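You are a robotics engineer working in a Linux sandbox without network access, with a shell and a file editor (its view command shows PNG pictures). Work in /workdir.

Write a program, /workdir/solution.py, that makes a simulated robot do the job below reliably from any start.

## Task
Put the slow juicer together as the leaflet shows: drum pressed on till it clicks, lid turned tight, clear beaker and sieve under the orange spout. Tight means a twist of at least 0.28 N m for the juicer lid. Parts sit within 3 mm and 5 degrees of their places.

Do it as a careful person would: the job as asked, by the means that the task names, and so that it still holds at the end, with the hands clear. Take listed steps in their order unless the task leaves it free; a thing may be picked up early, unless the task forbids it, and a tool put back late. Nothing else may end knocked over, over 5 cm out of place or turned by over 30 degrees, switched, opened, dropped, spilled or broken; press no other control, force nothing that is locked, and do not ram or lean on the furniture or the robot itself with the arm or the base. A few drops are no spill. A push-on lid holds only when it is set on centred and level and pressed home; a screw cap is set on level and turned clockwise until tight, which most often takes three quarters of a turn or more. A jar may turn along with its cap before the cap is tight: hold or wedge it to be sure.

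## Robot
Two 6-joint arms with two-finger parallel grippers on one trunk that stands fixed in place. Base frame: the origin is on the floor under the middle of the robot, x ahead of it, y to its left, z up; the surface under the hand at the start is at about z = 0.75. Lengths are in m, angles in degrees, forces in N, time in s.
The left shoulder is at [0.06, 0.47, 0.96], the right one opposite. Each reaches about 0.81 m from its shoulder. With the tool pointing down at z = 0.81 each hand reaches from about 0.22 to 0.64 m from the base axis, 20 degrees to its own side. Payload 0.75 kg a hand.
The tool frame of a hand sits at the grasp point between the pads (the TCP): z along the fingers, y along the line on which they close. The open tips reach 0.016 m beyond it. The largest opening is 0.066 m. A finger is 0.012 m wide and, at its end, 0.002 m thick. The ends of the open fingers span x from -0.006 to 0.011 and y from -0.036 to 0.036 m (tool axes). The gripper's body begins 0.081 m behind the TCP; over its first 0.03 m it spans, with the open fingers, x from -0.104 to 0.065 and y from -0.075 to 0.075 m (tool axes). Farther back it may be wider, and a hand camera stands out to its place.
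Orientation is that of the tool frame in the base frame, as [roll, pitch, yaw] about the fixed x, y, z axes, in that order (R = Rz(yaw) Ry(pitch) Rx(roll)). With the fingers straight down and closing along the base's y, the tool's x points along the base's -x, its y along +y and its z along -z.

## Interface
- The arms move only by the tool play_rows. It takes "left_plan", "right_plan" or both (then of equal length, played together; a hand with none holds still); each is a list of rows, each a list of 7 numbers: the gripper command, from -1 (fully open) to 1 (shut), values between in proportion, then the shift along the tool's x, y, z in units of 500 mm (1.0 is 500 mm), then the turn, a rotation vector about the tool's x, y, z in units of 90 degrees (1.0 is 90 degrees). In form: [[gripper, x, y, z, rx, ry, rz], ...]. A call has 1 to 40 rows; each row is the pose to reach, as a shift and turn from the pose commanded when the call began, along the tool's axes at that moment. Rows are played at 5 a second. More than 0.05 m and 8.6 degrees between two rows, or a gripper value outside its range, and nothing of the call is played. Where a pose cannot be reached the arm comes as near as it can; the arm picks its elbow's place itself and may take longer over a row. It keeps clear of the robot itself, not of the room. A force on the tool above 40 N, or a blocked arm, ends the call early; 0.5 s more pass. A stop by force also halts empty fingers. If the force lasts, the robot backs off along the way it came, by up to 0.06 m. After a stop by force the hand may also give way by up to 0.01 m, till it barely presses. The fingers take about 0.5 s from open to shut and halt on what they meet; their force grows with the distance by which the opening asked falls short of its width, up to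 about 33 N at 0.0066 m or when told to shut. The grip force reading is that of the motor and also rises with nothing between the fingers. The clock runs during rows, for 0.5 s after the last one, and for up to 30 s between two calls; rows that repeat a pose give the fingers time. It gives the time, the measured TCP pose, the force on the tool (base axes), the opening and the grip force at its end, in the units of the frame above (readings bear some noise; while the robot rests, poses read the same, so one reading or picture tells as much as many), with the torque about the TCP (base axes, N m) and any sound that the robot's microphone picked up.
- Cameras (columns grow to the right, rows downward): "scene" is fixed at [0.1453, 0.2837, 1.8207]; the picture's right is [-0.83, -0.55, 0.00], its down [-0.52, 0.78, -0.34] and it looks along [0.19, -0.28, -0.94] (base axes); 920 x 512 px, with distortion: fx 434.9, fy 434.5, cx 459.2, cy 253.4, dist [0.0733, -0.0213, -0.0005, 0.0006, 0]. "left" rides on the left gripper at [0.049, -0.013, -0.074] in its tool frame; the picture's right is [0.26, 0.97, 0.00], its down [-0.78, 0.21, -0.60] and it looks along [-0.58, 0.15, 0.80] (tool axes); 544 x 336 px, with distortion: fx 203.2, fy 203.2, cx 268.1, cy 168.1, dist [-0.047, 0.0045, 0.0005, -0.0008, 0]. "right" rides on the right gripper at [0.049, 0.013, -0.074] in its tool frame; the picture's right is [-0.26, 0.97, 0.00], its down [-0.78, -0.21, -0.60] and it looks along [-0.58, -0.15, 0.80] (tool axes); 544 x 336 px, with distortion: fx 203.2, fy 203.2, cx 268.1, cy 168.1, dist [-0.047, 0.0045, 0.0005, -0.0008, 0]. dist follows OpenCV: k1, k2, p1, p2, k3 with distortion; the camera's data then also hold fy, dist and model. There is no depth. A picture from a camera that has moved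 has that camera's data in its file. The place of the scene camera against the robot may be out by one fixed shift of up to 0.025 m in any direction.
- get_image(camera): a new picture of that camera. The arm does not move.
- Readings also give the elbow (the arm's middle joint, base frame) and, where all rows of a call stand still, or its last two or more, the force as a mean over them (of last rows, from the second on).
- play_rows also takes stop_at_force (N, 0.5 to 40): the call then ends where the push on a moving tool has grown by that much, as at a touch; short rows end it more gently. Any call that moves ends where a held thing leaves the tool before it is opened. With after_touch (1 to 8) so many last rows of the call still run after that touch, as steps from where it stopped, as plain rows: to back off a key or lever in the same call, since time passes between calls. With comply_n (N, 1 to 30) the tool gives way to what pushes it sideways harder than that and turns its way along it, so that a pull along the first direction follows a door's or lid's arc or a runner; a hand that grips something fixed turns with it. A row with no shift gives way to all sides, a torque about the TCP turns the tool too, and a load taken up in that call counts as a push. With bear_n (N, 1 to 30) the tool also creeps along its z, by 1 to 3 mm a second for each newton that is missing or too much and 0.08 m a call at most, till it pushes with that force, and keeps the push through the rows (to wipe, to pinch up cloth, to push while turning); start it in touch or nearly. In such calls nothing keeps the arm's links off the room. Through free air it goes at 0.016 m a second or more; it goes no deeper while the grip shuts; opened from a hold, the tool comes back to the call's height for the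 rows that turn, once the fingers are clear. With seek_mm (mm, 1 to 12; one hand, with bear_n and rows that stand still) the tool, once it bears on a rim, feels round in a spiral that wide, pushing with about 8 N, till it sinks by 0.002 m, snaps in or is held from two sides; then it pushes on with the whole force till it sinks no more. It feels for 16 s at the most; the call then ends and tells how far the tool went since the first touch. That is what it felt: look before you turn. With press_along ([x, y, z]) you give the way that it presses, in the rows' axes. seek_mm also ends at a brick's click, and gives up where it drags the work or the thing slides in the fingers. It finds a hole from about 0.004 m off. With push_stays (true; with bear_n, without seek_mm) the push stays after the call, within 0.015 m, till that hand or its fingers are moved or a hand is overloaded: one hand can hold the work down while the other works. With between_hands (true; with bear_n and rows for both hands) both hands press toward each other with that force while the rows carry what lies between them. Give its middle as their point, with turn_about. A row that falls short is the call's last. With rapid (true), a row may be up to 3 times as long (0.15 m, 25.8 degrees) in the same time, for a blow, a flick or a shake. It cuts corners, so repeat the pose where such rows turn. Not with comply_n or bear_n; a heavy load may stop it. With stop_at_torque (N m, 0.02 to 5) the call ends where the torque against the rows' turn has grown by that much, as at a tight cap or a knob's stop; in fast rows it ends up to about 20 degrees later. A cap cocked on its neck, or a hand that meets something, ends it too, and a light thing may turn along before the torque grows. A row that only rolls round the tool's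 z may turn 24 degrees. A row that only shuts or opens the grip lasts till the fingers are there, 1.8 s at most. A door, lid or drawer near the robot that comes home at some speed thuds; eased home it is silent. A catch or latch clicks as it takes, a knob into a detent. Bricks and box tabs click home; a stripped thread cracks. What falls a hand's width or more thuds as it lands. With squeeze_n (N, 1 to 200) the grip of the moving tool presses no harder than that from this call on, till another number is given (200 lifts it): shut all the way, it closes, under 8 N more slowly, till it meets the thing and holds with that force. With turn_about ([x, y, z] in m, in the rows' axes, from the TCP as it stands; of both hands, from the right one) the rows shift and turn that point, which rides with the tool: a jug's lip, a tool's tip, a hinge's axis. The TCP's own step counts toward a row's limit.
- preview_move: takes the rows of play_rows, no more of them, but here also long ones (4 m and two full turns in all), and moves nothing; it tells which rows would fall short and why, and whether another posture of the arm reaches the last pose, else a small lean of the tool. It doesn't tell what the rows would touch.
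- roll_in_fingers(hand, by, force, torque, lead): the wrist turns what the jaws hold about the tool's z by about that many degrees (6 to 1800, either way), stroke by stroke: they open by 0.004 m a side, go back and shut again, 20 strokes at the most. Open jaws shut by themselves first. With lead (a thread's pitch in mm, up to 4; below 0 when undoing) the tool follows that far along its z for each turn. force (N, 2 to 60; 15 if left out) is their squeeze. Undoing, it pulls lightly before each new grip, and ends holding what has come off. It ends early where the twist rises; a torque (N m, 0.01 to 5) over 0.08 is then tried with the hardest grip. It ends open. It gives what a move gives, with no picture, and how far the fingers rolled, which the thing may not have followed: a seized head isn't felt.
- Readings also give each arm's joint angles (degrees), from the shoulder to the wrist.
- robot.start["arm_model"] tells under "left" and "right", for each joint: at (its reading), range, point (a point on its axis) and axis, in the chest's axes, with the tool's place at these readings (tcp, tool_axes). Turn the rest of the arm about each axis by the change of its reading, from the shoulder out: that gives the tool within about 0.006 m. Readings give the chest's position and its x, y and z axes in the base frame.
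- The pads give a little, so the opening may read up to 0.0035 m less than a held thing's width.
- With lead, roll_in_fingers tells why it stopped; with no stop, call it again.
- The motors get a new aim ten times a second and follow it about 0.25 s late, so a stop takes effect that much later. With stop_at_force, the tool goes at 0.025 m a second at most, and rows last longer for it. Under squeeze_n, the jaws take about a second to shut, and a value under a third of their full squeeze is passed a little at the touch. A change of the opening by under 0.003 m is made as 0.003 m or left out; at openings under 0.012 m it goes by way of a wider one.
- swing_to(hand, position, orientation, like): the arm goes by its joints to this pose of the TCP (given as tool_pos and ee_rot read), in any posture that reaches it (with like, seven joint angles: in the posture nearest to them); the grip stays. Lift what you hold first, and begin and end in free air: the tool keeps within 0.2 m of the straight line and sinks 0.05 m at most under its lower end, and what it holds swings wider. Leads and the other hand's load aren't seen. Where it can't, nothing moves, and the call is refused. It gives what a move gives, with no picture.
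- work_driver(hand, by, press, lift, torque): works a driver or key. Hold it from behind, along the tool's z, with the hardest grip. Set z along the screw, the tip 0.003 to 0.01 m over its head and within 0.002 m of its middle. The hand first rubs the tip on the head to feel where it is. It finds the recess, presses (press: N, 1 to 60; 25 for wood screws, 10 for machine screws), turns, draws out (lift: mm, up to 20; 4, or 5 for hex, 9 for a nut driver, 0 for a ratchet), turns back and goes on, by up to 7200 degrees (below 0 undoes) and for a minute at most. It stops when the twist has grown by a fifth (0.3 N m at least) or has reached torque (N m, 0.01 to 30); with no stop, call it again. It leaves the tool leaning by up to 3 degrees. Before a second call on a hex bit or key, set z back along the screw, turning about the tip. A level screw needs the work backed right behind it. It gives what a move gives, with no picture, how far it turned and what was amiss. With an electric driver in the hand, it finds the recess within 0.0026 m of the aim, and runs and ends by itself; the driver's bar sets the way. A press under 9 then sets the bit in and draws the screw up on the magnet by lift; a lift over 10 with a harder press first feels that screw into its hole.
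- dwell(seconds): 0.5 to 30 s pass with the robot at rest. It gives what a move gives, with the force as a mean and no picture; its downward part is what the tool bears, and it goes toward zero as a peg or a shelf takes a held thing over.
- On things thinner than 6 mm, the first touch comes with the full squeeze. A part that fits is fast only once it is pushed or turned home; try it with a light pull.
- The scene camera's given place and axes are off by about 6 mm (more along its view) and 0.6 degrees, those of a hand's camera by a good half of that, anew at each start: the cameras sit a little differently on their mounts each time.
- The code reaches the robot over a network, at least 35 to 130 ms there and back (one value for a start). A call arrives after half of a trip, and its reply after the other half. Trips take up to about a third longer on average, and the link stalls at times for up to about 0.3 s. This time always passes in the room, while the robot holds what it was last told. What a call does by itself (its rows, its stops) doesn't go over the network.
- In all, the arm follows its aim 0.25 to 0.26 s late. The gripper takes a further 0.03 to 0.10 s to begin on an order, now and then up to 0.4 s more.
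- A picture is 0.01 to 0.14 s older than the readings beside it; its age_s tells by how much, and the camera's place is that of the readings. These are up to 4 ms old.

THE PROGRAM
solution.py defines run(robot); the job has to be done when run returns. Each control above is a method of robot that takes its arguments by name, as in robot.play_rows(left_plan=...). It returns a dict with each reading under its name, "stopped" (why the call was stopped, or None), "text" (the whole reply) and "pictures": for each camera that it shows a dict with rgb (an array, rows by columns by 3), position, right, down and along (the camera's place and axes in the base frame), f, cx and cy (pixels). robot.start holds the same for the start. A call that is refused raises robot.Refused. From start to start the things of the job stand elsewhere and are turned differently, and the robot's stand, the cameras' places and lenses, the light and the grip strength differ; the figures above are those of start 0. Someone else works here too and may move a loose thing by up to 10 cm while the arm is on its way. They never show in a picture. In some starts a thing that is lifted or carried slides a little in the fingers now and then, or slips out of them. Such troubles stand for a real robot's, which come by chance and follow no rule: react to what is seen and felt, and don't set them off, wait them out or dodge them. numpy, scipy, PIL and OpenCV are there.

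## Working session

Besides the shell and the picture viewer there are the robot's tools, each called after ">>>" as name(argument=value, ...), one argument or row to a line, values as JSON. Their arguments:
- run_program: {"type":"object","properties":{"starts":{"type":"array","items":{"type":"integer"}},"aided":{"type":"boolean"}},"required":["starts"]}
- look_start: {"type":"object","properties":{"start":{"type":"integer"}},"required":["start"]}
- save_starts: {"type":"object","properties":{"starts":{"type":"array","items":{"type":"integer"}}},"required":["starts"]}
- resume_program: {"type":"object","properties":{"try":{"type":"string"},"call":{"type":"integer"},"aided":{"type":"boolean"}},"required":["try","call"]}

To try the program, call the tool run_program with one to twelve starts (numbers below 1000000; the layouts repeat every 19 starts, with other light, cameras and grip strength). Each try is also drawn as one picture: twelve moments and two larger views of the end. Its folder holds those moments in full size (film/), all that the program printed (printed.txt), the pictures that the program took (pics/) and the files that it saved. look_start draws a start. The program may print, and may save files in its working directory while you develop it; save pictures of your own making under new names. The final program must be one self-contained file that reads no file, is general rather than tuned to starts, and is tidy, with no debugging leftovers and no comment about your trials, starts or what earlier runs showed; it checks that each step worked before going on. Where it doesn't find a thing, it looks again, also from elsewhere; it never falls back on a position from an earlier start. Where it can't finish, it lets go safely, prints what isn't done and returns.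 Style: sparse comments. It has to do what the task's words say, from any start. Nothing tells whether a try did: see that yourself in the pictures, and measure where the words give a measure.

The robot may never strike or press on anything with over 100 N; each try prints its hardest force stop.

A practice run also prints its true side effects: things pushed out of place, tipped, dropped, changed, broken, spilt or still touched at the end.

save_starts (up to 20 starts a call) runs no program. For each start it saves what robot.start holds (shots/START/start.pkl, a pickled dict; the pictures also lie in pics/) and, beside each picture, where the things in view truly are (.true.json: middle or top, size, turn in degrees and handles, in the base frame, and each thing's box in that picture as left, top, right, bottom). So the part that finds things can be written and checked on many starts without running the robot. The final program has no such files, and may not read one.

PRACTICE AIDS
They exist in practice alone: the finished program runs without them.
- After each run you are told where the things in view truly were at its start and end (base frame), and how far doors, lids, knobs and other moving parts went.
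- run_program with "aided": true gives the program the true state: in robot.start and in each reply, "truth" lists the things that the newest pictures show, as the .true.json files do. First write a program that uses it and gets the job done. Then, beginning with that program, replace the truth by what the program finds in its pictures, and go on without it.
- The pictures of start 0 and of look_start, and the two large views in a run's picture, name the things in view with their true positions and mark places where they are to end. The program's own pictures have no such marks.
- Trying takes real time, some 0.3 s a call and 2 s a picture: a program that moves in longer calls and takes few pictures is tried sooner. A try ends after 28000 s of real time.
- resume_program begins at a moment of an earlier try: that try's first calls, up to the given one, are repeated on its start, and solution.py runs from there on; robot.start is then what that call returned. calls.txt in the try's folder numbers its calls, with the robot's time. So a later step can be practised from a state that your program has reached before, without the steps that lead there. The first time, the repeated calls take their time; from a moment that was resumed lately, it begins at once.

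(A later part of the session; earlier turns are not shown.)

>>> run_program(
  starts=[34,35],
  aided=true,
)

```text
start 34: the program ran to its end; ended at 797 s after 435 calls; force stops 0; side effects: none; picture: runs/020_start34/film.png
truly, at the start (base frame, m): slow juicer base middle [0.55, 0.005, 0.813], turned -90.0 degrees; green wiper cage middle [0.499, 0.208, 0.781], turned -90.0 degrees; clear juice beaker middle [0.387, 0.414, 0.786], turned -90.0 degrees; froth sieve middle [0.387, 0.32, 0.769], turned -90.0 degrees; orange seal middle [0.387, 0.238, 0.759], turned -90.0 degrees; cone strainer middle [0.493, -0.333, 0.786], turned -92.0 degrees; black pulp beaker middle [0.489, -0.427, 0.786], turned -92.0 degrees; brown auger middle [0.38, -0.212, 0.788], turned -92.0 degrees; cream feed cone middle [0.382, -0.305, 0.771], turned -92.0 degrees; black pusher middle [0.378, -0.399, 0.79], turned -92.0 degrees; juicing drum middle [0.499, 0.365, 0.779], turned -90.0 degrees; juicer lid middle [0.491, -0.223, 0.796], turned -92.0 degrees; right juicer tray middle [0.437, -0.315, 0.756], turned -92.0 degrees; bar spoon middle [0.575, -0.36, 0.754], turned 88.0 degrees; blue ice cream ball middle [0.663, -0.27, 0.779], turned -10.0 degrees; left juicer tray middle [0.445, 0.31, 0.756], turned -90.0 degrees
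truly, at the end (base frame, m): slow juicer base middle [0.417, 0.001, 0.813], turned -84.0 degrees; green wiper cage middle [0.418, 0.001, 0.883], turned -110.0 degrees; clear juice beaker middle [0.406, 0.094, 0.794], turned -163.0 degrees; froth sieve middle [0.406, 0.094, 0.819], turned -95.0 degrees; orange seal middle [0.417, 0.001, 0.86], turned -107.0 degrees; cone strainer middle [0.417, 0.0, 0.888], turned -54.0 degrees; black pulp beaker middle [0.428, -0.093, 0.794], turned -45.0 degrees; brown auger middle [0.417, 0.001, 0.9], turned -84.0 degrees; cream feed cone middle [0.417, 0.001, 0.979], turned -103.0 degrees; black pusher middle [0.418, 0.001, 0.975], turned -84.0 degrees; juicing drum middle [0.417, 0.002, 0.875], turned -83.0 degrees; juicer lid middle [0.417, 0.001, 0.932], turned -141.0 degrees; window handle middle [0.296, -0.749, 1.287], turned to 0.0 degrees (shut 0.0, open 90.0); right juicer tray middle [0.437, -0.315, 0.756], turned -92.0 degrees; left juicer tray middle [0.445, 0.31, 0.756], turned -90.0 degrees; paper straw middle [0.595, 0.63, 0.858], turned 145.0 degrees
truly, parts that move: window handle turns from 0 (shut) to 90 (open) degrees: 0 at the start, 0 to 0 on the way, 0 at the end
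[250] Strainer: it is not where it was.
[380] The lid is tight: 1.35 N m after 96 degrees.
[433] The juicer is put together.

start 35: the program ran to its end; ended at 800 s after 439 calls; force stops 0; side effects: none; picture: runs/020_start35/film.png
truly, at the start (base frame, m): slow juicer base middle [0.464, -0.046, 0.813], turned -93.0 degrees; green wiper cage middle [0.382, 0.158, 0.781], turned -92.0 degrees; clear juice beaker middle [0.276, 0.367, 0.786], turned -92.0 degrees; froth sieve middle [0.273, 0.273, 0.769], turned -92.0 degrees; orange seal middle [0.27, 0.191, 0.759], turned -92.0 degrees; cone strainer middle [0.389, -0.407, 0.786], turned -89.0 degrees; black pulp beaker middle [0.391, -0.501, 0.786], turned -89.0 degrees; brown auger middle [0.268, -0.294, 0.788], turned -89.0 degrees; cream feed cone middle [0.276, -0.385, 0.771], turned -89.0 degrees; black pusher middle [0.278, -0.479, 0.79], turned -89.0 degrees; juicing drum middle [0.386, 0.315, 0.779], turned -92.0 degrees; juicer lid middle [0.38, -0.297, 0.796], turned -89.0 degrees; left juicer tray middle [0.331, 0.261, 0.756], turned -92.0 degrees; right juicer tray middle [0.332, -0.392, 0.756], turned -89.0 degrees; juicer leaflet middle [0.655, -0.045, 0.883], turned -90.0 degrees; bar spoon middle [0.475, -0.41, 0.754], turned 88.0 degrees
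truly, at the end (base frame, m): slow juicer base middle [0.303, -0.065, 0.813], turned -99.0 degrees; green wiper cage middle [0.303, -0.065, 0.883], turned -114.0 degrees; clear juice beaker middle [0.318, 0.028, 0.794], turned -103.0 degrees; froth sieve middle [0.318, 0.028, 0.819], turned -82.0 degrees; orange seal middle [0.303, -0.065, 0.86], turned -112.0 degrees; cone strainer middle [0.303, -0.066, 0.888], turned -29.0 degrees; black pulp beaker middle [0.288, -0.157, 0.794], turned -58.0 degrees; brown auger middle [0.303, -0.065, 0.9], turned -49.0 degrees; cream feed cone middle [0.303, -0.065, 0.979], turned -101.0 degrees; black pusher middle [0.303, -0.064, 0.975], turned -75.0 degrees; juicing drum middle [0.303, -0.064, 0.875], turned -99.0 degrees; juicer lid middle [0.303, -0.065, 0.932], turned -119.0 degrees; paper straw middle [0.495, 0.58, 0.858], turned 145.0 degrees; paper straw middle [0.502, 0.586, 0.858], turned 134.0 degrees; paper straw middle [0.522, 0.531, 0.858], turned -84.0 degrees; right juicer tray middle [0.332, -0.392, 0.756], turned -89.0 degrees
truly, parts that move: window handle turns from 0 (shut) to 90 (open) degrees: 0 at the start, 0 to 0 on the way, 0 at the end
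[182] Seal: it is not where it was.
[381] The lid is tight: 1.08 N m after 100 degrees.
[437] The juicer is put together.
```

```bash
cd /workdir; ls; ls src tools runs | head -100; wc -l src/*
```

```text
pics
runs
shots
solution.py
src
src_v018
start0
tools
view
runs:
002_start0
003_start8
004_start8
005_start11
006_start8
007_start10
008_start10
009_start10
010_start5
011_start5
012_start5
013_start5
013_start8
014_start5
015_start5
016_start5
017_start19
017_start20
017_start21
017_start22
017_start23
017_start24
017_start25
017_start26
017_start27
017_start28
018_start26
019_start29
019_start30
019_start31
019_start32
019_start33
019_start34
019_start35
019_start36
019_start37
019_start38
020_start34
020_start35

src:
10_geometry.py
20_shape.py
25_parts.py
30_view.py
40_belief.py
50_arm.py
60_room.py
70_search.py
75_things.py
80_job.py

tools:
b1.pkl
b1.py
b2.py
b3.py
base.py
build.py
bundle.py
cal0.py
cases.py
core.py
dbg.py
dev.py
e1.py
e2.py
e3.py
e4.py
e5.py
fing.npy
fing.py
fing2.npy
fing2.py
fing3.py
grips.py
k1.py
k2.py
k3.py
k4.py
models.txt
mont.py
mounts.npy
mounts2.npy
plot.py
pm.py
r1.py
replay.py
s1.py
s2.py
s3.py
t1.py
tape.py
twists.py
vis.py
x1.py
x2.py
x3.py
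x4.py
   82 src/10_geometry.py
   92 src/20_shape.py
   53 src/25_parts.py
   71 src/30_view.py
  137 src/40_belief.py
  240 src/50_arm.py
   32 src/60_room.py
   84 src/70_search.py
   91 src/75_things.py
  560 src/80_job.py
 1442 total
```

```bash
cd /workdir; cat src/10_geometry.py src/20_shape.py src/25_parts.py src/30_view.py
```

```text
"""Puts the slow juicer together with two soft arms, guided by edge models of its parts."""
import re

import cv2
import numpy as np
from scipy.spatial import ConvexHull
from scipy.spatial.transform import Rotation

MM, DEG = 0.001, np.pi / 180
TABLE = 0.75
UP = np.array([0.0, 0.0, 1.0])
norm = np.linalg.norm


# ---------------------------------------------------------------- poses

def pose(p=(0, 0, 0), R=np.eye(3)):
    T = np.eye(4)
    T[:3, :3], T[:3, 3] = R, p
    return T


def turn(axis, degrees):
    c, s, R = np.cos(degrees * DEG), np.sin(degrees * DEG), np.eye(3)
    i, j = {'x': (1, 2), 'y': (2, 0), 'z': (0, 1)}[axis]
    R[i, i], R[i, j], R[j, i], R[j, j] = c, -s, s, c
    return R


def apply(T, X):
    return np.asarray(X) @ T[:3, :3].T + T[:3, 3]


def inv(T):
    return pose(-T[:3, :3].T @ T[:3, 3], T[:3, :3].T)


def step(d):
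    """The pose of a shift and a rotation vector."""
    return pose(d[:3], Rotation.from_rotvec(d[3:]).as_matrix())


def gap(A, B):
    """The shift and rotation vector that lead from A to B, in A's axes."""
    D = inv(A) @ B
    return np.r_[D[:3, 3], Rotation.from_matrix(D[:3, :3]).as_rotvec()]


def adjoint(T):
    A = np.zeros((6, 6))
    A[:3, :3] = A[3:, 3:] = T[:3, :3]
    A[:3, 3:] = np.cross(T[:3, 3], T[:3, :3].T).T
    return A


def shifted(T, d):
    return pose(T[:3, 3] + d, T[:3, :3])


def spread(side, along, tilt, spin):
    """Standard deviations of a pose, given in mm and degrees."""
    return np.r_[np.array([side, side, along]) * MM, np.array([tilt, tilt, spin]) * DEG]


def lean(T):
    return np.arccos(np.clip(T[2, 2], -1, 1)) / DEG


def bearing(v):
    return np.arctan2(v[1], v[0]) / DEG


def level(T, z):
    return pose([*T[:2, 3], z], turn('z', bearing(T[:3, 0])))


def drawn_back(T, distance):
    return shifted(T, -distance * T[:3, 2])


def facing(T):
    return bearing(np.cross(T[:3, 1], UP))


# ---------------------------------------------------------------- shapes (mm, from the middle of the foot)

STEP, DARK, ORANGE, TEAL = range(4)


def ring(r, z, kind=STEP, at=(0, 0), span=(0, 360), face=0):
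    """A circular edge; with face 1 (-1) only where its wall turns to (from) the eye."""
    count = int(np.clip(r * (span[1] - span[0]) * DEG / 2, 8, 80))
    a = (span[0] + (span[1] - span[0]) * (np.arange(count) + .5) / count) * DEG
    out = np.c_[np.cos(a), np.sin(a), 0 * a]
    return r * out + [*at, z], np.cross(UP, out), face * out, kind


def line(a, b, kind=STEP, face=(0, 0, 0)):
    a, b = np.array(a, float), np.array(b, float)
    count = int(np.clip(norm(b - a) / 2, 3, 40))
    share = (np.arange(count)[:, None] + .5) / count
    return a + (b - a) * share, np.tile((b - a) / norm(b - a), (count, 1)), np.tile(face, (count, 1)), kind


def outline(x, y, r, z, kind=STEP, face=0):
    """The edges of a rectangle with rounded corners."""
    edges = []
    for quarter in range(4):
        R, (a, b) = turn('z', 90 * quarter), (y, x) if quarter % 2 else (x, y)
        edges.append(line(R @ [a, r - b, z], R @ [a, b - r, z], kind, face * R[:, 0]))
        edges.append(ring(r, z, kind, (R @ [a - r, b - r, 0])[:2], (90 * quarter, 90 * quarter + 90), face))
    return edges


def box(xs, ys, zs):
    return np.array([(x, y, z) for x in xs for y in ys for z in zs], float)


class Shape:
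    """Edges, round walls whose outline shows, and the round and flat bodies that hide what lies behind."""

    def __init__(self, edges, walls=(), solids=(), blocks=()):
        self.points = np.vstack([e[0] for e in edges]) * MM
        self.tangents = np.vstack([e[1] for e in edges])
        self.faces = np.vstack([e[2] for e in edges])
        self.kinds = np.concatenate([np.full(len(e[0]), e[3]) for e in edges])
        self.groups = np.concatenate([np.full(len(e[0]), g) for g, e in enumerate(edges)])
        rows = []
        for g, (r0, z0, r1, z1) in enumerate(walls):
            points, tangents, _, _ = line((r0, 0, z0), (r1, 0, z1))
            rows += [(p[0] * MM, p[2] * MM, t[0], t[2], len(edges) + g) for p, t in zip(points, tangents)]
        self.walls = np.array(rows).reshape(-1, 5)
        self.cones = np.array([(*a, *b) for s in solids for a, b in zip(s, s[1:])], float).reshape(-1, 4) * MM
        self.cones[:, 3] += 1e-6 * (self.cones[:, 3] == self.cones[:, 1])
        self.blocks = [ConvexHull(np.array(b) * MM).equations for b in blocks]
        extent = np.vstack([self.points] + [np.array(b) * MM for b in blocks])
        self.middle = (extent.min(0) + extent.max(0)) / 2
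        self.radius = norm(extent - self.middle, axis=1).max() + 5 * MM

    def edges(self, eye):
        """Points, tangents, kinds (below 0: not to be seen) and groups of the edges, as seen from eye."""
        turned = ((eye - self.points) * self.faces).sum(1) < 0
        parts = [(self.points, self.tangents, np.where(turned, -1, self.kinds), self.groups)]
        r, z, dr, dz, group = self.walls.T
        cos = (dz * r - dr * (z - eye[2])) / (dz * np.hypot(*eye[:2]) + 1e-12)
        for side in (1, -1):
            a = np.arctan2(eye[1], eye[0]) + side * np.arccos(np.clip(cos, -1, 1))
            parts.append((np.c_[r * np.cos(a), r * np.sin(a), z], np.c_[dr * np.cos(a), dr * np.sin(a), dz] * side,
                          np.where(abs(cos) < .9, STEP, -1), group.astype(int)))
        return [np.concatenate(column) for column in zip(*parts)]

    def hides(self, eye, X):
        """Which of the points X this body hides from eye."""
        hidden = np.zeros(len(X), bool)
        length = norm(X - eye, axis=1)
        near = norm(np.cross(X - eye, self.middle - eye), axis=1) < self.radius * length
        if not near.any():
            return hidden
        ray, end, hit = X[near] - eye, 1 - 1.5 * MM / length[near], False
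        r0, z0, r1, z1 = self.cones.T[:, :, None]
        slope = (r1 - r0) / (z1 - z0)
        start, grow = r0 - .3 * MM + slope * (eye[2] - z0), slope * ray[:, 2]
        a, b = (ray[:, :2] ** 2).sum(1) - grow ** 2, ray[:, :2] @ eye[:2] - start * grow
        square = b * b - a * (eye[:2] @ eye[:2] - start ** 2)
        for side in (1, -1):
            t = (side * np.sqrt(np.maximum(square, 0)) - b) / a
            z = eye[2] + t * ray[:, 2]
            hit = hit | ((square > 0) & (t > 0) & (t < end) & ((z - z0) * (z - z1) < 0)).any(0)
        for planes in self.blocks:
            rate = ray @ planes[:, :3].T + 1e-12
            t = -(planes[:, :3] @ eye + planes[:, 3] + .2 * MM) / rate
            hit = hit | (np.where(rate < 0, t, 0).max(1) < np.minimum(np.where(rate > 0, t, 1).min(1), end))
        hidden[near] = hit
        return hidden


def finger(side):
    flip = np.array([1, side, 1])
    edges = [((8.7, .1, 16), (-1.1, 0, 15.8)), ((9.2, .4, 13.3), (18.8, 6.2, -38)), ((-2, .25, 13.3), (-23.1, 6, -46.2)),
             ((8.4, 1.3, 17), (12.6, 10, -3.3)), ((.5, 2.4, -7.2), (-12.8, 6.1, -44.2)), ((3.2, 2.3, -6), (10.4, 6.2, -43))]
    blade = [(8.7, .1, 16), (-1.1, 0, 15.8), (8.7, 2, 16), (-1.1, 2, 15.8), (18.8, 6.2, -38), (17.5, 19, -23.6),
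             (-32.5, 8.6, -73), (-32.5, 22, -73), (15, 8.6, -62), (18, 26, -42)]
    root = [(15.5 + 12.5 * np.cos(a), y, -49.5 + 12.5 * np.sin(a)) for a in np.arange(12) * 30 * DEG for y in (7.5, 28.5)]
    return Shape([line(a * flip, b * flip) for a, b in edges],
                 blocks=[blade * flip, root * flip, box((-30, 20), (8.6, 28), (-58, -85)) * flip])


FINGERS = {side: finger(side) for side in (1, -1)}
TRAY = Shape(outline(105.2, 150.2, 13.6, 10.3, TEAL, -1) + outline(104.7, 149.8, 13.6, 3.9, TEAL, 1))
BASE = Shape(outline(59.4, 134.4, 22.2, 11.4, face=-1) + outline(59.4, 134.4, 22.2, 2.8, face=1)
             + [ring(53.8, 12.3, face=1)]
             + [ring(r, z, span=span, face=face) for span in ((-65, 65), (115, 245))
                for r, z, face in ((47.7, 109.5, -1), (43.7, 109.5, 1), (47.7, 100.3, 1), (43.7, 100.3, -1))]
             + [ring(r, 16.3, at=(0, y)) for r in (31.5, 31.5) for y in (95.3, -95.3)],
             [(54.2, 14, 49.7, 97), (5.8, 104, 5.8, 124)], [[(53.5, 12), (49, 99), (0, 99)]],
             [box((-56, 56), (-128, 128), (2, 10))])
CLEAR = Shape([ring(29.5, 64), ring(27.4, 64), ring(29.2, 0, face=1)]
              + [ring(29.6, z, ORANGE) for z in (52.9, 36.8, 20.8)], [(29.6, 3, 29.6, 61)])
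BLACK = Shape([ring(29.2, 64), ring(27, 64), ring(29.1, 1.4)], [(29.2, 3, 29.2, 61)],
              [[(0, 3), (27.3, 3), (27.3, 63), (29, 63), (29, 0)]])
SIEVE = Shape([ring(29.3, 31.1), ring(24.9, 31.1), ring(23.4, 14.4, face=-1), ring(16.9, 3.2, face=-1),
               ring(29.2, 21.2, face=1)], [], [[(0, 1), (19, 1), (23, 14), (25, 30), (29, 30), (25, 16), (20, 0)]])
SEAL = Shape([ring(17, 9.9), ring(10.1, 9.9), ring(17, 0.8), ring(10.1, 0.8)], [(17, 1, 17, 9)],
             [[(10.3, 0), (10.3, 9.3), (16.8, 9.3), (16.8, 0)]])
DRUM = Shape([ring(42.5, 50.2), ring(43.1, 36.9, DARK), ring(43.1, 22.8, DARK), ring(43.2, 1.5, face=1),
              ring(41.1, 0.4, face=-1), ring(7.7, 14)]
             + [line((x, -46, z), (x, -81.7, z)) for x in (-12.9, 12.9) for z in (0.6, 19.5)]
             + [line((x, -81.7, 0.6), (x, -81.7, 19.5)) for x in (-12.9, 12.9)]
             + [line((-6.6, y, 16.7), (6.6, y, 16.7)) for y in (83.8, 76.7)]
             + [line((x, y, 1), (x, y, 16.7)) for x in (-6.6, 6.6) for y in (83.8, 76.7)],
             [(42.9, 3, 42.9, 47)], [], [box((-12, 12), (-79, -43), (1.5, 18.5)), box((-8, 8), (80, 84), (2, 13))])
CAGE = Shape([ring(r, z) for r in (37.4, 34.6) for z in (55, 43.7)]
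             + [ring(r, z) for r in (37.6, 34.1) for z in (6.7, 0.1)], [],
             [[(35, low), (35, high), (37, high), (37, low)] for low, high in ((43.5, 54.5), (.5, 5.5))])
STRAINER = Shape([ring(32.9, 64.8), ring(28.9, 64.9), ring(27.6, 51.8, face=-1), ring(31.5, 52.5, face=1),
                  ring(24.1, 11), ring(22.3, 0.4, face=1)], [(24.1, 10, 30, 48)],
                 [[(20, 0), (29.3, 51), (29.3, 64), (32.5, 64), (31.5, 51), (29.5, 50), (22, 0)]])
AUGER = Shape([ring(6.9, 67.5), ring(18.7, 43.4), ring(21.9, 34), ring(16.1, 0.2, face=1)],
              [(6.8, 57, 6.8, 66), (8.8, 52, 18.3, 44)], [[(0, 67), (6.5, 67), (6.5, 54), (19, 42), (15, 0)]])
LID = Shape([ring(21.7, 84.8), ring(22.8, 38, face=1), ring(40.1, 37.9), ring(46.4, 31, face=-1),
             ring(47.6, 1.5, face=1), ring(46.7, 8.2, face=1)], [(23, 44, 23, 81), (47, 10, 47, 28)],
            [[(21.5, 42), (21.5, 83)]])
CONE = Shape([ring(31, 34), ring(28.8, 33.9), ring(16.8, 15.1), ring(16.9, 0.5), ring(30.9, 24.4, face=1),
              ring(19.4, 1.3, face=1)], [(30.9, 25, 30.9, 33)],
             [[(17, 0), (17, 13.5), (29.2, 25), (29.2, 33), (30.7, 33), (30.7, 24), (19, 12), (19, 0)]])
PUSHER = Shape([ring(13.3, 70.4, face=-1), ring(20.5, 39.8), ring(15.9, 1.2)], [(13.8, 48, 13.8, 67), (15.3, 2, 15.3, 32)],
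               [[(0, 68.5), (13.5, 68.5), (13.5, 45), (20, 39), (15.5, 35), (15.5, 0)]])


# ---------------------------------------------------------------- pictures

class View:
    """A picture, with its lens and the camera's pose T."""
    CHANNELS = np.array([[.33, .7, -.35], [.45, -.7, -.35], [.22, 0, .7]], np.float32)

    def __init__(self, picture):
        self.rgb = np.asarray(picture['rgb'])
        self.image = cv2.GaussianBlur(self.rgb.astype(np.float32), (0, 0), .6) @ self.CHANNELS
        self.focus = np.array([picture['f'], picture.get('fy', picture['f'])])
        self.centre = np.array([picture['cx'], picture['cy']])
        self.distortion = picture.get('dist', np.zeros(5))
        self.size = np.array(self.rgb.shape[1::-1])
        axes = np.c_[picture['right'], picture['down'], picture['along']]
        self.T = self.told = pose(picture['position'], Rotation.from_matrix(axes).as_matrix())

    def project(self, X):
        x = apply(inv(self.T), X)
        flat = x[..., :2] / np.maximum(x[..., 2:], MM)
        r = np.minimum((flat ** 2).sum(-1, keepdims=True), 4)
        k1, k2, p1, p2 = self.distortion[:4]
        return self.centre + self.focus * (flat * (1 + k1 * r + k2 * r * r + 2 * flat @ [[p2], [p1]]) + r * [p2, p1])

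    def rays(self, uv):
        flat = ((uv - self.centre) / self.focus)[:, None]
        flat = cv2.undistortPoints(flat, np.eye(3), np.array(self.distortion, float))[:, 0]
        return np.c_[flat, np.ones(len(flat))] @ self.T[:3, :3].T

    def inside(self, uv, margin=3):
        return ((uv > margin) & (uv < self.size - 1 - margin)).all(-1)

    def trace(self, shape, T, bodies, spacing=3):
        """The edge points of a shape that no body hides: index, place, pixel, normal, kind and group."""
        eye = self.T[:3, 3]
        points, tangents, kinds, groups = shape.edges(apply(inv(T), eye))
        X = apply(T, points)
        uv = self.project(X)
        i = np.flatnonzero((kinds >= 0) & self.inside(uv) & ((X - eye) @ self.T[:3, 2] > .02))
        i = i[np.unique(np.c_[groups[i], uv[i] // spacing], axis=0, return_index=True)[1]]
        for body, place in bodies:
            back = inv(place)
            i = i[~body.hides(apply(back, eye), apply(back, X[i]))]
        normals = (self.project(X[i] + .1 * MM * tangents[i] @ T[:3, :3].T) - uv[i])[:, ::-1] * [1, -1]
        return i, X[i], uv[i], normals / norm(normals, axis=1, keepdims=True), kinds[i], groups[i]

    def lever(self, X, normals):
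        """Pixels along the normals for each unit of a twist about the origin."""
        uv = self.project(X)
        rate = np.stack([((self.project(X + 1e-5 * e) - uv) * normals).sum(1) for e in np.eye(3)], 1) / 1e-5
        return np.c_[rate, np.cross(X, rate)]

    def marks(self, uv, normals, kinds, reach):
        """Offsets and strengths of the likeliest edges along each normal."""
        offsets = np.arange(-reach - 2, reach + 2.1, .5)
        spots = uv[:, None] + offsets[:, None] * normals[:, None]
        aside = normals[:, None, ::-1] * [1.2, -1.2]
        strip = sum(cv2.remap(self.image, (spots + k * aside).astype(np.float32), None, cv2.INTER_LINEAR,
                              borderMode=cv2.BORDER_REPLICATE) for k in (-1, 0, 1)) / 3
        flanks = (strip[:, :-6] + strip[:, 6:]) / 2
        rise, dip = strip[:, 4:-2] - strip[:, 2:-4], flanks - strip[:, 3:-3]
        tint = strip[..., 1] / (strip[..., 0] + 20)
        teal = abs(tint[:, 4:-2] - tint[:, 2:-4]) * (flanks[..., 0] + 20)
        signal = np.choose(kinds[:, None], [norm(rise, axis=2), dip[..., 0], dip @ [.15, -1, .6], teal])
        a, b, c = signal[:, :-2], signal[:, 1:-1], signal[:, 2:]
        places = offsets[4:-4] + np.clip(.25 * (a - c) / np.minimum(a - 2 * b + c, -1e-6), -.5, .5)
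        power = (b / (25 + flanks[:, 1:-1, 0]) ** .7) ** 2
        strengths = np.where((b > a) & (b >= c) & (b > 0), power / (power + .13 ** 2), 0)
        best = np.argsort(-strengths, axis=1)[:, :int(np.clip(reach * .8, 3, 10))]
        return np.take_along_axis(places, best, 1), np.take_along_axis(strengths, best, 1)
```

```bash
cd /workdir; cat src/40_belief.py src/50_arm.py src/60_room.py
```

```text
# ---------------------------------------------------------------- what is known, and how well

class Frame:
    """A pose T in its parent's axes, whose error is a block of the belief's covariance."""

    def __init__(self, belief, T, sigma, parent=None, shape=None):
        self.T, self.parent, self.shape = T, parent, shape
        self.columns = belief.add(self, sigma)

    def world(self):
        return self.parent.world() @ self.T if self.parent else self.T

    def sway(self, size):
        """The twist of this frame about the origin for each unit of error."""
        J = self.parent.sway(size) if self.parent else np.zeros((6, size))
        J[:, self.columns] += adjoint(self.world())
        return J

    def correct(self, error):
        self.T = self.T @ step(error)


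class Belief:
    """A Kalman filter over all frames, fed with the edges in pictures."""
    MODEL_ERROR = spread(.15, .15, .1, .1)

    def __init__(self):
        self.frames, self.P = [], np.zeros((0, 0))
        self.random = np.random.default_rng(0)

    def add(self, frame, sigma):
        columns = slice(len(self.P), len(self.P) + len(sigma))
        self.P = np.pad(self.P, (0, len(sigma)))
        self.P[columns, columns] = np.diag(np.square(sigma))
        self.frames.append(frame)
        return columns

    def loosen(self, frame, sigma, keep=1.0):
        self.P[frame.columns] *= keep
        self.P[:, frame.columns] *= keep
        self.P[frame.columns, frame.columns] += np.diag(np.square(sigma))

    def put(self, frame, T, sigma, parent=None):
        frame.T, frame.parent = T, parent
        self.loosen(frame, sigma, 0)

    def relative(self, frame, other):
        """The error of a frame against another, in its own axes, for each unit of error."""
        size = len(self.P)
        return adjoint(inv(frame.world())) @ (frame.sway(size) - (other.sway(size) if other else 0))

    def attach(self, frame, parent):
        A = np.eye(len(self.P))
        A[frame.columns] = self.relative(frame, parent)
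        self.P = A @ self.P @ A.T
        frame.T, frame.parent = inv(parent.world()) @ frame.world() if parent else frame.world(), parent

    def state(self):
        return self.P.copy(), [f.T for f in self.frames]

    def restore(self, state):
        self.P = state[0].copy()
        for frame, T in zip(self.frames, state[1]):
            frame.T = T

    def bodies(self):
        return [(f.shape, f.world()) for f in self.frames if f.shape and f.T is not None]

    def fit(self, view, camera, things, least=0.0):
        """Aligns the things' edges with the picture. Gives the share of each thing's edges that was found;
        learns nothing if the first thing's share is under least."""
        before = self.state()
        values, vectors = np.linalg.eigh(self.P)
        root = vectors * np.sqrt(np.maximum(values, 0))
        _, gains, ways = np.linalg.svd(np.vstack([self.relative(t, camera) for t in things]) @ root, full_matrices=False)
        basis = root @ ways[gains > 2e-6].T
        rank = basis.shape[1]
        z = np.zeros(rank + 6 * len(things))
        for stage in range(4):
            view.T, bodies = camera.world(), self.bodies()
            traces = [view.trace(t.shape, t.world(), bodies) for t in things]
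            owner = np.concatenate([np.full(len(trace[0]), k) for k, trace in enumerate(traces)])
            _, X, uv, normals, kinds, groups = (np.concatenate(column) for column in zip(*traces))
            if (owner == 0).sum() < 12:
                found = np.zeros(len(owner))
                break
            levers, D = view.lever(X, normals), np.zeros((len(X), len(z)))
            for k, thing in enumerate(things):
                own = levers[owner == k] @ adjoint(thing.world())
                D[owner == k, :rank] = own @ self.relative(thing, camera) @ basis
                D[owner == k, rank + 6 * k:rank + 6 * k + 6] = own * self.MODEL_ERROR
            width = np.percentile(norm(D, axis=1), 90) / (1, 4, np.inf, np.inf)[stage]
            places, strengths = view.marks(uv, normals, kinds, int(np.clip(3 * width + 3, 3, 60)))
            places += (D[:, :rank] @ z[:rank])[:, None]
            z, found = self.align(D, places, strengths, z, width, (1, .25, 0, 0)[stage])
            member = np.unique(1000 * owner + groups)[:, None] == 1000 * owner + groups
            sums, weight = member @ (D * found[:, None]) * 2, 2 * member @ found + 1 / .25 ** 2
            information = np.eye(len(z)) + 2 * (D.T * found) @ D - (sums.T / weight) @ sums
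            seen = nearest(places, strengths, D @ z, 1.0)[0]
            if stage > 1:
                z = np.linalg.solve(information, 2 * D.T @ (found * seen) - (sums.T / weight) @ (2 * member @ (found * seen)))
            self.restore(before)
            for frame in self.frames:
                if frame.T is not None:
                    frame.correct((basis @ z[:rank])[frame.columns])
        shares = [found[owner == k].sum() / max(20, (owner == k).sum()) for k in range(len(things))]
        if shares[0] > least:
            self.P = self.P - basis @ (np.eye(rank) - np.linalg.inv(information)[:rank, :rank]) @ basis.T
        else:
            self.restore(before)
        view.T = camera.world()
        return shares

    def align(self, D, places, strengths, start, width, scatter):
        """The errors, in standard deviations, that put most edge points on marks; tried from many starts."""
        Z = start[None]
        if scatter and width > .7:
            Z = start + scatter * self.random.normal(size=(1200, len(start))) * self.random.uniform(.3, 1.4, (1200, 1))
            few = self.random.permutation(len(D))[:150]
            scores = nearest(places[few], strengths[few], Z @ D[few].T, max(1.2, width / 4))[1].sum(1)
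            Z = np.vstack([start, Z[np.argsort(-scores)[:24]]])
        for blur in np.geomspace(max(1.2, width / 4), .9, 8):
            seen, found = nearest(places, strengths, Z @ D.T, blur)
            weighted = D.T * found[:, None] / blur ** 2
            Z = np.linalg.solve(np.eye(len(start)) + weighted @ D, weighted @ seen[..., None])[..., 0]
        found = nearest(places, strengths, Z @ D.T, 1.0)[1]
        best = np.argmax(found.sum(1) - (Z ** 2).sum(1) / 2)
        return Z[best], found[best]


def nearest(places, strengths, expected, blur):
    """For each edge point the mark that best fits the expected offset, and how well."""
    fits = strengths * np.exp(-.5 * ((places - expected[..., None]) / blur) ** 2)
    best = fits.argmax(-1)
    return places[np.arange(len(places)), best], np.take_along_axis(fits, best[..., None], -1)[..., 0]


# ---------------------------------------------------------------- arms

UPPER, FORE, PALM = .3058, .3, .1997
CRANK = np.array([0, 11.23, -11.23, 0, 0, 0])
LIMITS = np.array([(-170, 170), (-88, 78), (-5, 160), (-165, 165), (-100, 120), (-165, 165)])
GIVE = np.array([.66, .24, .22, .8, 1.2, 2.3])  # degrees for each N m
OPEN = 66 * MM
PINCH = np.array([3.8, 0, 12]) * MM


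class Trouble(Exception):
    """A step that did not work out."""


class Astray(Trouble):
    """The base is not where it was."""


def chain(q):
    """The tool's pose in the shoulder's axes, and each joint's twist."""
    T, twists = np.eye(4), []
    for angle, axis, length in zip(q, 'zyyzyz', (0, UPPER, FORE, 0, 0, PALM)):
        way = T[:3, 'xyz'.index(axis)]
        twists.append(np.r_[np.cross(T[:3, 3], way), way])
        R = turn(axis, angle)
        T = T @ pose(R[:, 2] * length, R)
    return T, np.array(twists).T


def solve(T, near):
    """The joint angles, nearest to near, that give the tool this pose; None out of reach."""
    wrist = T[:3, 3] - T[:3, 2] * PALM
    span = norm(wrist)
    if not .1 < span < UPPER + FORE - MM:
        return None
    heading, slope = bearing(wrist), np.arccos(wrist[2] / span) / DEG
    upper = slope - np.arccos((UPPER ** 2 + span ** 2 - FORE ** 2) / (2 * UPPER * span)) / DEG
    fore = slope + np.arccos((FORE ** 2 + span ** 2 - UPPER ** 2) / (2 * FORE * span)) / DEG
    M = (turn('z', heading) @ turn('y', fore)).T @ T[:3, :3]
    options = [np.array([heading, upper, fore - upper, bearing(s * M[:2, 2]), s * np.arccos(np.clip(M[2, 2], -1, 1)) / DEG,
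                         bearing(s * M[2, :2] * [-1, 1])]) for s in (1, -1)]
    return min(options, key=lambda q: norm(q - near))


def pointing(heading, tilt):
    """Tool axes with the fingers leaning from straight down toward a heading, the camera beneath them."""
    return turn('z', heading) @ turn('y', 180 - tilt)


class Joints(Frame):
    """The tool as the joint readings q place it; T holds the readings' offsets."""
    q = None

    def world(self):
        return self.parent.world() @ chain(self.q + self.T)[0]

    def sway(self, size):
        J = self.parent.sway(size)
        J[:, self.columns] += adjoint(self.parent.world()) @ chain(self.q + self.T)[1] * DEG
        return J

    def correct(self, error):
        self.T = self.T + error


class Lag:
    """How far the command has to lead each soft joint: a filter on its sag and its friction."""

    def __init__(self):
        self.x = np.array([(0, .3), (-.85, .6), (-.5, .42), (0, .18), (-.1, .22), (0, .3)])
        self.doubt = np.array([(.06, .1), (.3, .2), (.25, .12), (.06, .05), (.12, .05), (.06, .06)])
        self.P = np.array([np.diag(d ** 2) for d in self.doubt])

    @staticmethod
    def terms(q, way):
        upper, fore = np.sin(q[1] * DEG), np.sin((q[1] + q[2]) * DEG)
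        load = np.array([1, upper + .6 * fore + .05, .9 * fore + .1, 1, 1, 1])
        return np.c_[load, way * (.3 + .7 * abs(load))]

    def lead(self, q, way):
        return (self.terms(q, way) * self.x).sum(1)

    def age(self, degrees):
        self.P += np.array([np.diag(d ** 2) for d in self.doubt]) * min(.008 + degrees / 250, .3)

    def learn(self, q, way, error):
        for j, h in enumerate(self.terms(q, way)):
            if way[j]:
                gain = self.P[j] @ h / (h @ self.P[j] @ h + (.1, .15, .22, .25, .25, .25)[j] ** 2)
                self.x[j] += gain * np.clip(error[j], -1.5, 1.5)
                self.P[j] -= np.outer(gain, h @ self.P[j])
        self.x[:, 1] = np.clip(self.x[:, 1], 0, 1.6)


class Arm:
    SLACK = spread(.6, .6, .15, .15)
    REACH = .592

    def __init__(self, robot, belief, name):
        self.robot, self.belief, self.name = robot, belief, name
        self.side = 1 if name == 'left' else -1
        start = robot.start
        self.shoulder = np.add(start['chest position'], start['arm_model'][name]['point'][1]).round(3)
        self.stand = Frame(belief, pose(self.shoulder), spread(3, 2, .6, .6))
        self.joints = Joints(belief, np.zeros(6), (1.5, 1.5, 1.5, 3.5, 3, 3.5), self.stand)
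        self.hand = Frame(belief, np.eye(4), self.SLACK, self.joints)
        mount = inv(self.reading(start)) @ View(start['pictures'][name]).told
        self.camera = Frame(belief, mount, spread(2, 4, .22, .22), self.hand)
        self.fingers = [Frame(belief, np.eye(4), spread(.1, .1, .01, .01), self.hand, FINGERS[s]) for s in (1, -1)]
        self.signs = np.array([-self.side, 1, 1, -self.side, 1, -self.side])
        self.lag, self.opening, self.load, self.snaps = Lag(), OPEN, None, 0
        self.read(start)
        self.command, self.synced = self.joints.q, False

    def reading(self, reply):
        R = Rotation.from_euler('xyz', reply[self.name + '_ee_rot'], degrees=True).as_matrix()
        return pose(reply[self.name + '_tool_pos'], R)

    def read(self, reply):
        rough = np.delete(reply[self.name + '_joint angles'], 2) * self.signs + CRANK
        q = solve(shifted(self.reading(reply), -self.shoulder), rough)
        q = rough if q is None or norm(q - rough) > 4 else q
        keep = 1.0 if self.joints.q is None else np.exp(-norm(q - self.joints.q) / 40)
        self.joints.q, self.hand.T = q, step(keep * gap(np.eye(4), self.hand.T))
        self.belief.loosen(self.hand, self.SLACK * np.sqrt(1 - keep ** 2), keep)
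        self.width = reply[self.name + '_width']
        self.snaps += len(re.findall(r'heard:.*(snap|click)', reply['text']))
        self.force = np.array(reply[self.name + '_contact_force'])
        self.torque = np.array(reply[self.name + '_torque'])
        for finger, side in zip(self.fingers, (1, -1)):
            finger.T = pose((0, side * self.width / 2, 0))

    @property
    def pose(self):
        return self.hand.world()

    def heading(self, point):
        return bearing(point - self.shoulder)

    def angles(self, T, near=None):
        """The readings at which the hand truly has this pose; None where it cannot."""
        near = self.joints.q * [1, 1, 1, .3, 1, .3] if near is None else near
        q = solve(inv(self.stand.world()) @ T @ inv(self.hand.T), near + self.joints.T)
        if q is None:
            return None
        q = q - self.joints.T
        return q if (q > LIMITS[:, 0]).all() and (q < LIMITS[:, 1]).all() else None

    def pose_at(self, q):
        return self.stand.world() @ chain(q + self.joints.T)[0] @ self.hand.T

    def within_reach(self, T):
        """The pose, drawn toward the shoulder as far as that is needed."""
        wrist = T[:3, 3] - T[:3, 2] * PALM - self.shoulder
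        flat = np.hypot(*wrist[:2])
        return shifted(T, wrist * [1, 1, 0] * (min(np.sqrt(max(self.REACH ** 2 - wrist[2] ** 2, 0)), flat) / flat - 1))

    def jump(self, q):
        """Goes to joint readings by an absolute order, after which the command is known again."""
        q = q + self.lag.lead(q, 0)
        T = shifted(chain(q)[0], self.shoulder)
        self.read(self.robot.swing_to(
            hand=self.name, position=T[:3, 3].tolist(), like=np.insert((q - CRANK) * self.signs, 2, 0).tolist(),
            orientation=Rotation.from_matrix(T[:3, :3]).as_euler('xyz', degrees=True).tolist()))
        self.command, self.synced = q, True

    def play(self, commands, **options):
        """Plays joint commands as rows, split where they are too long. False if the call was cut short."""
        path = [self.command]
        for q in commands:
            d = gap(chain(path[-1])[0], chain(q)[0])
            count = int(max(norm(d[:3]) / .036, norm(d[3:]) / DEG / 6, abs(q - path[-1]).max() / 9)) + 1
            path += list(np.linspace(path[-1], q, count + 1)[1:])
        grip = float(np.clip(1 - 2 * self.opening / OPEN, -1, 1))
        for first in range(1, len(path), 40):
            origin, part = chain(self.command)[0], path[first:first + 40]
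            rows = [[grip, *(gap(origin, chain(q)[0]) / ([.5] * 3 + [np.pi / 2] * 3)).tolist()] for q in part]
            reply = self.robot.play_rows(**{self.name + '_plan': rows}, **options)
            self.read(reply)
            self.command = part[-1]
            cut = reply['stopped'] or 'now the measured' in reply['text'] or 'out of reach' in reply['text']
            if cut:
                self.command, self.synced = self.joints.q + self.lag.lead(self.joints.q, 0), False
            if self.load and ('left the tool' in reply['text'] or self.width < self.load.width - 10 * MM):
                self.load.lose()
                self.load = None
                raise Trouble('it slipped out of the fingers')
            if cut:
                return False
        return True

    def follow(self, path, free=True, **options):
        """Goes through joint readings, leading each joint by what sag and friction hold it back."""
        start, end = self.joints.q, path[-1]
        moves = np.diff([start, *path], axis=0)
        ways = np.sign(moves) * (abs(moves) * len(path) > .04)
        commands = [q + self.lag.lead(q, way) for q, way in zip(path, ways)]
        done = self.play(commands + commands[-1:] * 2 + [end + self.lag.lead(end, 0)], **options)
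        self.lag.age(norm((end - start)[:3]))
        if done and free and self.synced:
            self.lag.learn(end, ways[-1], end - self.joints.q)
        return done

    def glide(self, *goals, pace=.012, **options):
        """Moves the hand along straight lines, by pace a row."""
        path, T, q = [], self.pose, self.joints.q
        for goal in goals:
            d = gap(T, goal)
            count = int(max(norm(d[:3]), norm(d[3:]) * .2) / pace) + 1
            for share in np.arange(1, count + 1) / count:
                q = self.angles(T @ step(d * share), q)
                if q is None:
                    raise Trouble(f'the {self.name} arm cannot reach')
                path.append(q)
            T = goal
        return self.follow(path, **options)

    def settle(self, goal, within=.6 * MM, tries=4):
        for _ in range(tries):
            miss = goal[:3, 3] - self.pose[:3, 3]
            if norm(miss * [1, 1, .5]) < within:
                break
            self.glide(goal, pace=.004)

    def push(self, force, q, rows=8, **options):
        """Leads the joints beyond the readings q by as much as makes the hand exert this force."""
        T, twists = chain(q)
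        end = q + self.lag.lead(q, 0) + GIVE * (twists.T @ np.r_[force, np.cross(T[:3, 3], force)])
        return self.play([*np.linspace(self.command, end, rows + 1)[1:], end, end], **options)

    def grip(self, opening, rows=4, **options):
        self.opening = opening
        self.play([self.command] * rows, **options)

    def look(self):
        view = View(self.robot.get_image(camera=self.name)['pictures'][self.name])
        view.T = self.camera.world()
        return view


# ---------------------------------------------------------------- keeping clear

def hand_cloud(opening):
    """Points on the fingers and on the gripper's body, in the tool's axes."""
    tip, knee = box((-2, 9), (0, 2), (16,)), np.array([(-13, 4, -24), (-13, 19, -24), (17.5, 4, -24), (17.5, 19, -24)])
    root = box((-32, 28), (8, 28), (-55,))
    blade = np.vstack([np.linspace(tip, knee, 6), np.linspace(knee, root, 4)]).reshape(-1, 3) + [0, opening / MM / 2, 0]
    body = np.vstack([box(np.linspace(-104, 65, 8), np.linspace(-75, 75, 7), (-81,)),
                      box((-104, 65), np.linspace(-75, 75, 5), (-111, -150))])
    return np.vstack([blade, blade * [1, -1, 1], body]) * MM


def gaps(points, posts):
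    """The least distance of the points from each upright post (x, y, radius, top)."""
    aside = norm(points[:, None, :2] - posts[:, :2], axis=2) - posts[:, 2]
    above = points[:, 2:] - posts[:, 3]
    return np.where((aside > 0) & (above > 0), np.hypot(aside, above), np.maximum(aside, above)).min(0)


def crowding(points, posts, margin):
    return (np.maximum(1 - gaps(points, posts) / margin, 0) ** 2).sum()


def strain(q):
    """How awkward a posture is: stretched, folded, or with the wrist near a limit or straight."""
    if q is None:
        return np.inf
    over = np.array([(36 - q[2]) / 14, (q[2] - 138) / 12, (22 - abs(q[4])) / 12, (abs(q[3]) - 85) / 30,
                     (q[4] - 100) / 12, (-15 - q[4]) / 40, (abs(q[5]) - 120) / 25, (-50 - q[1]) / 20])
    return (np.maximum(over, 0) ** 2).sum()
```

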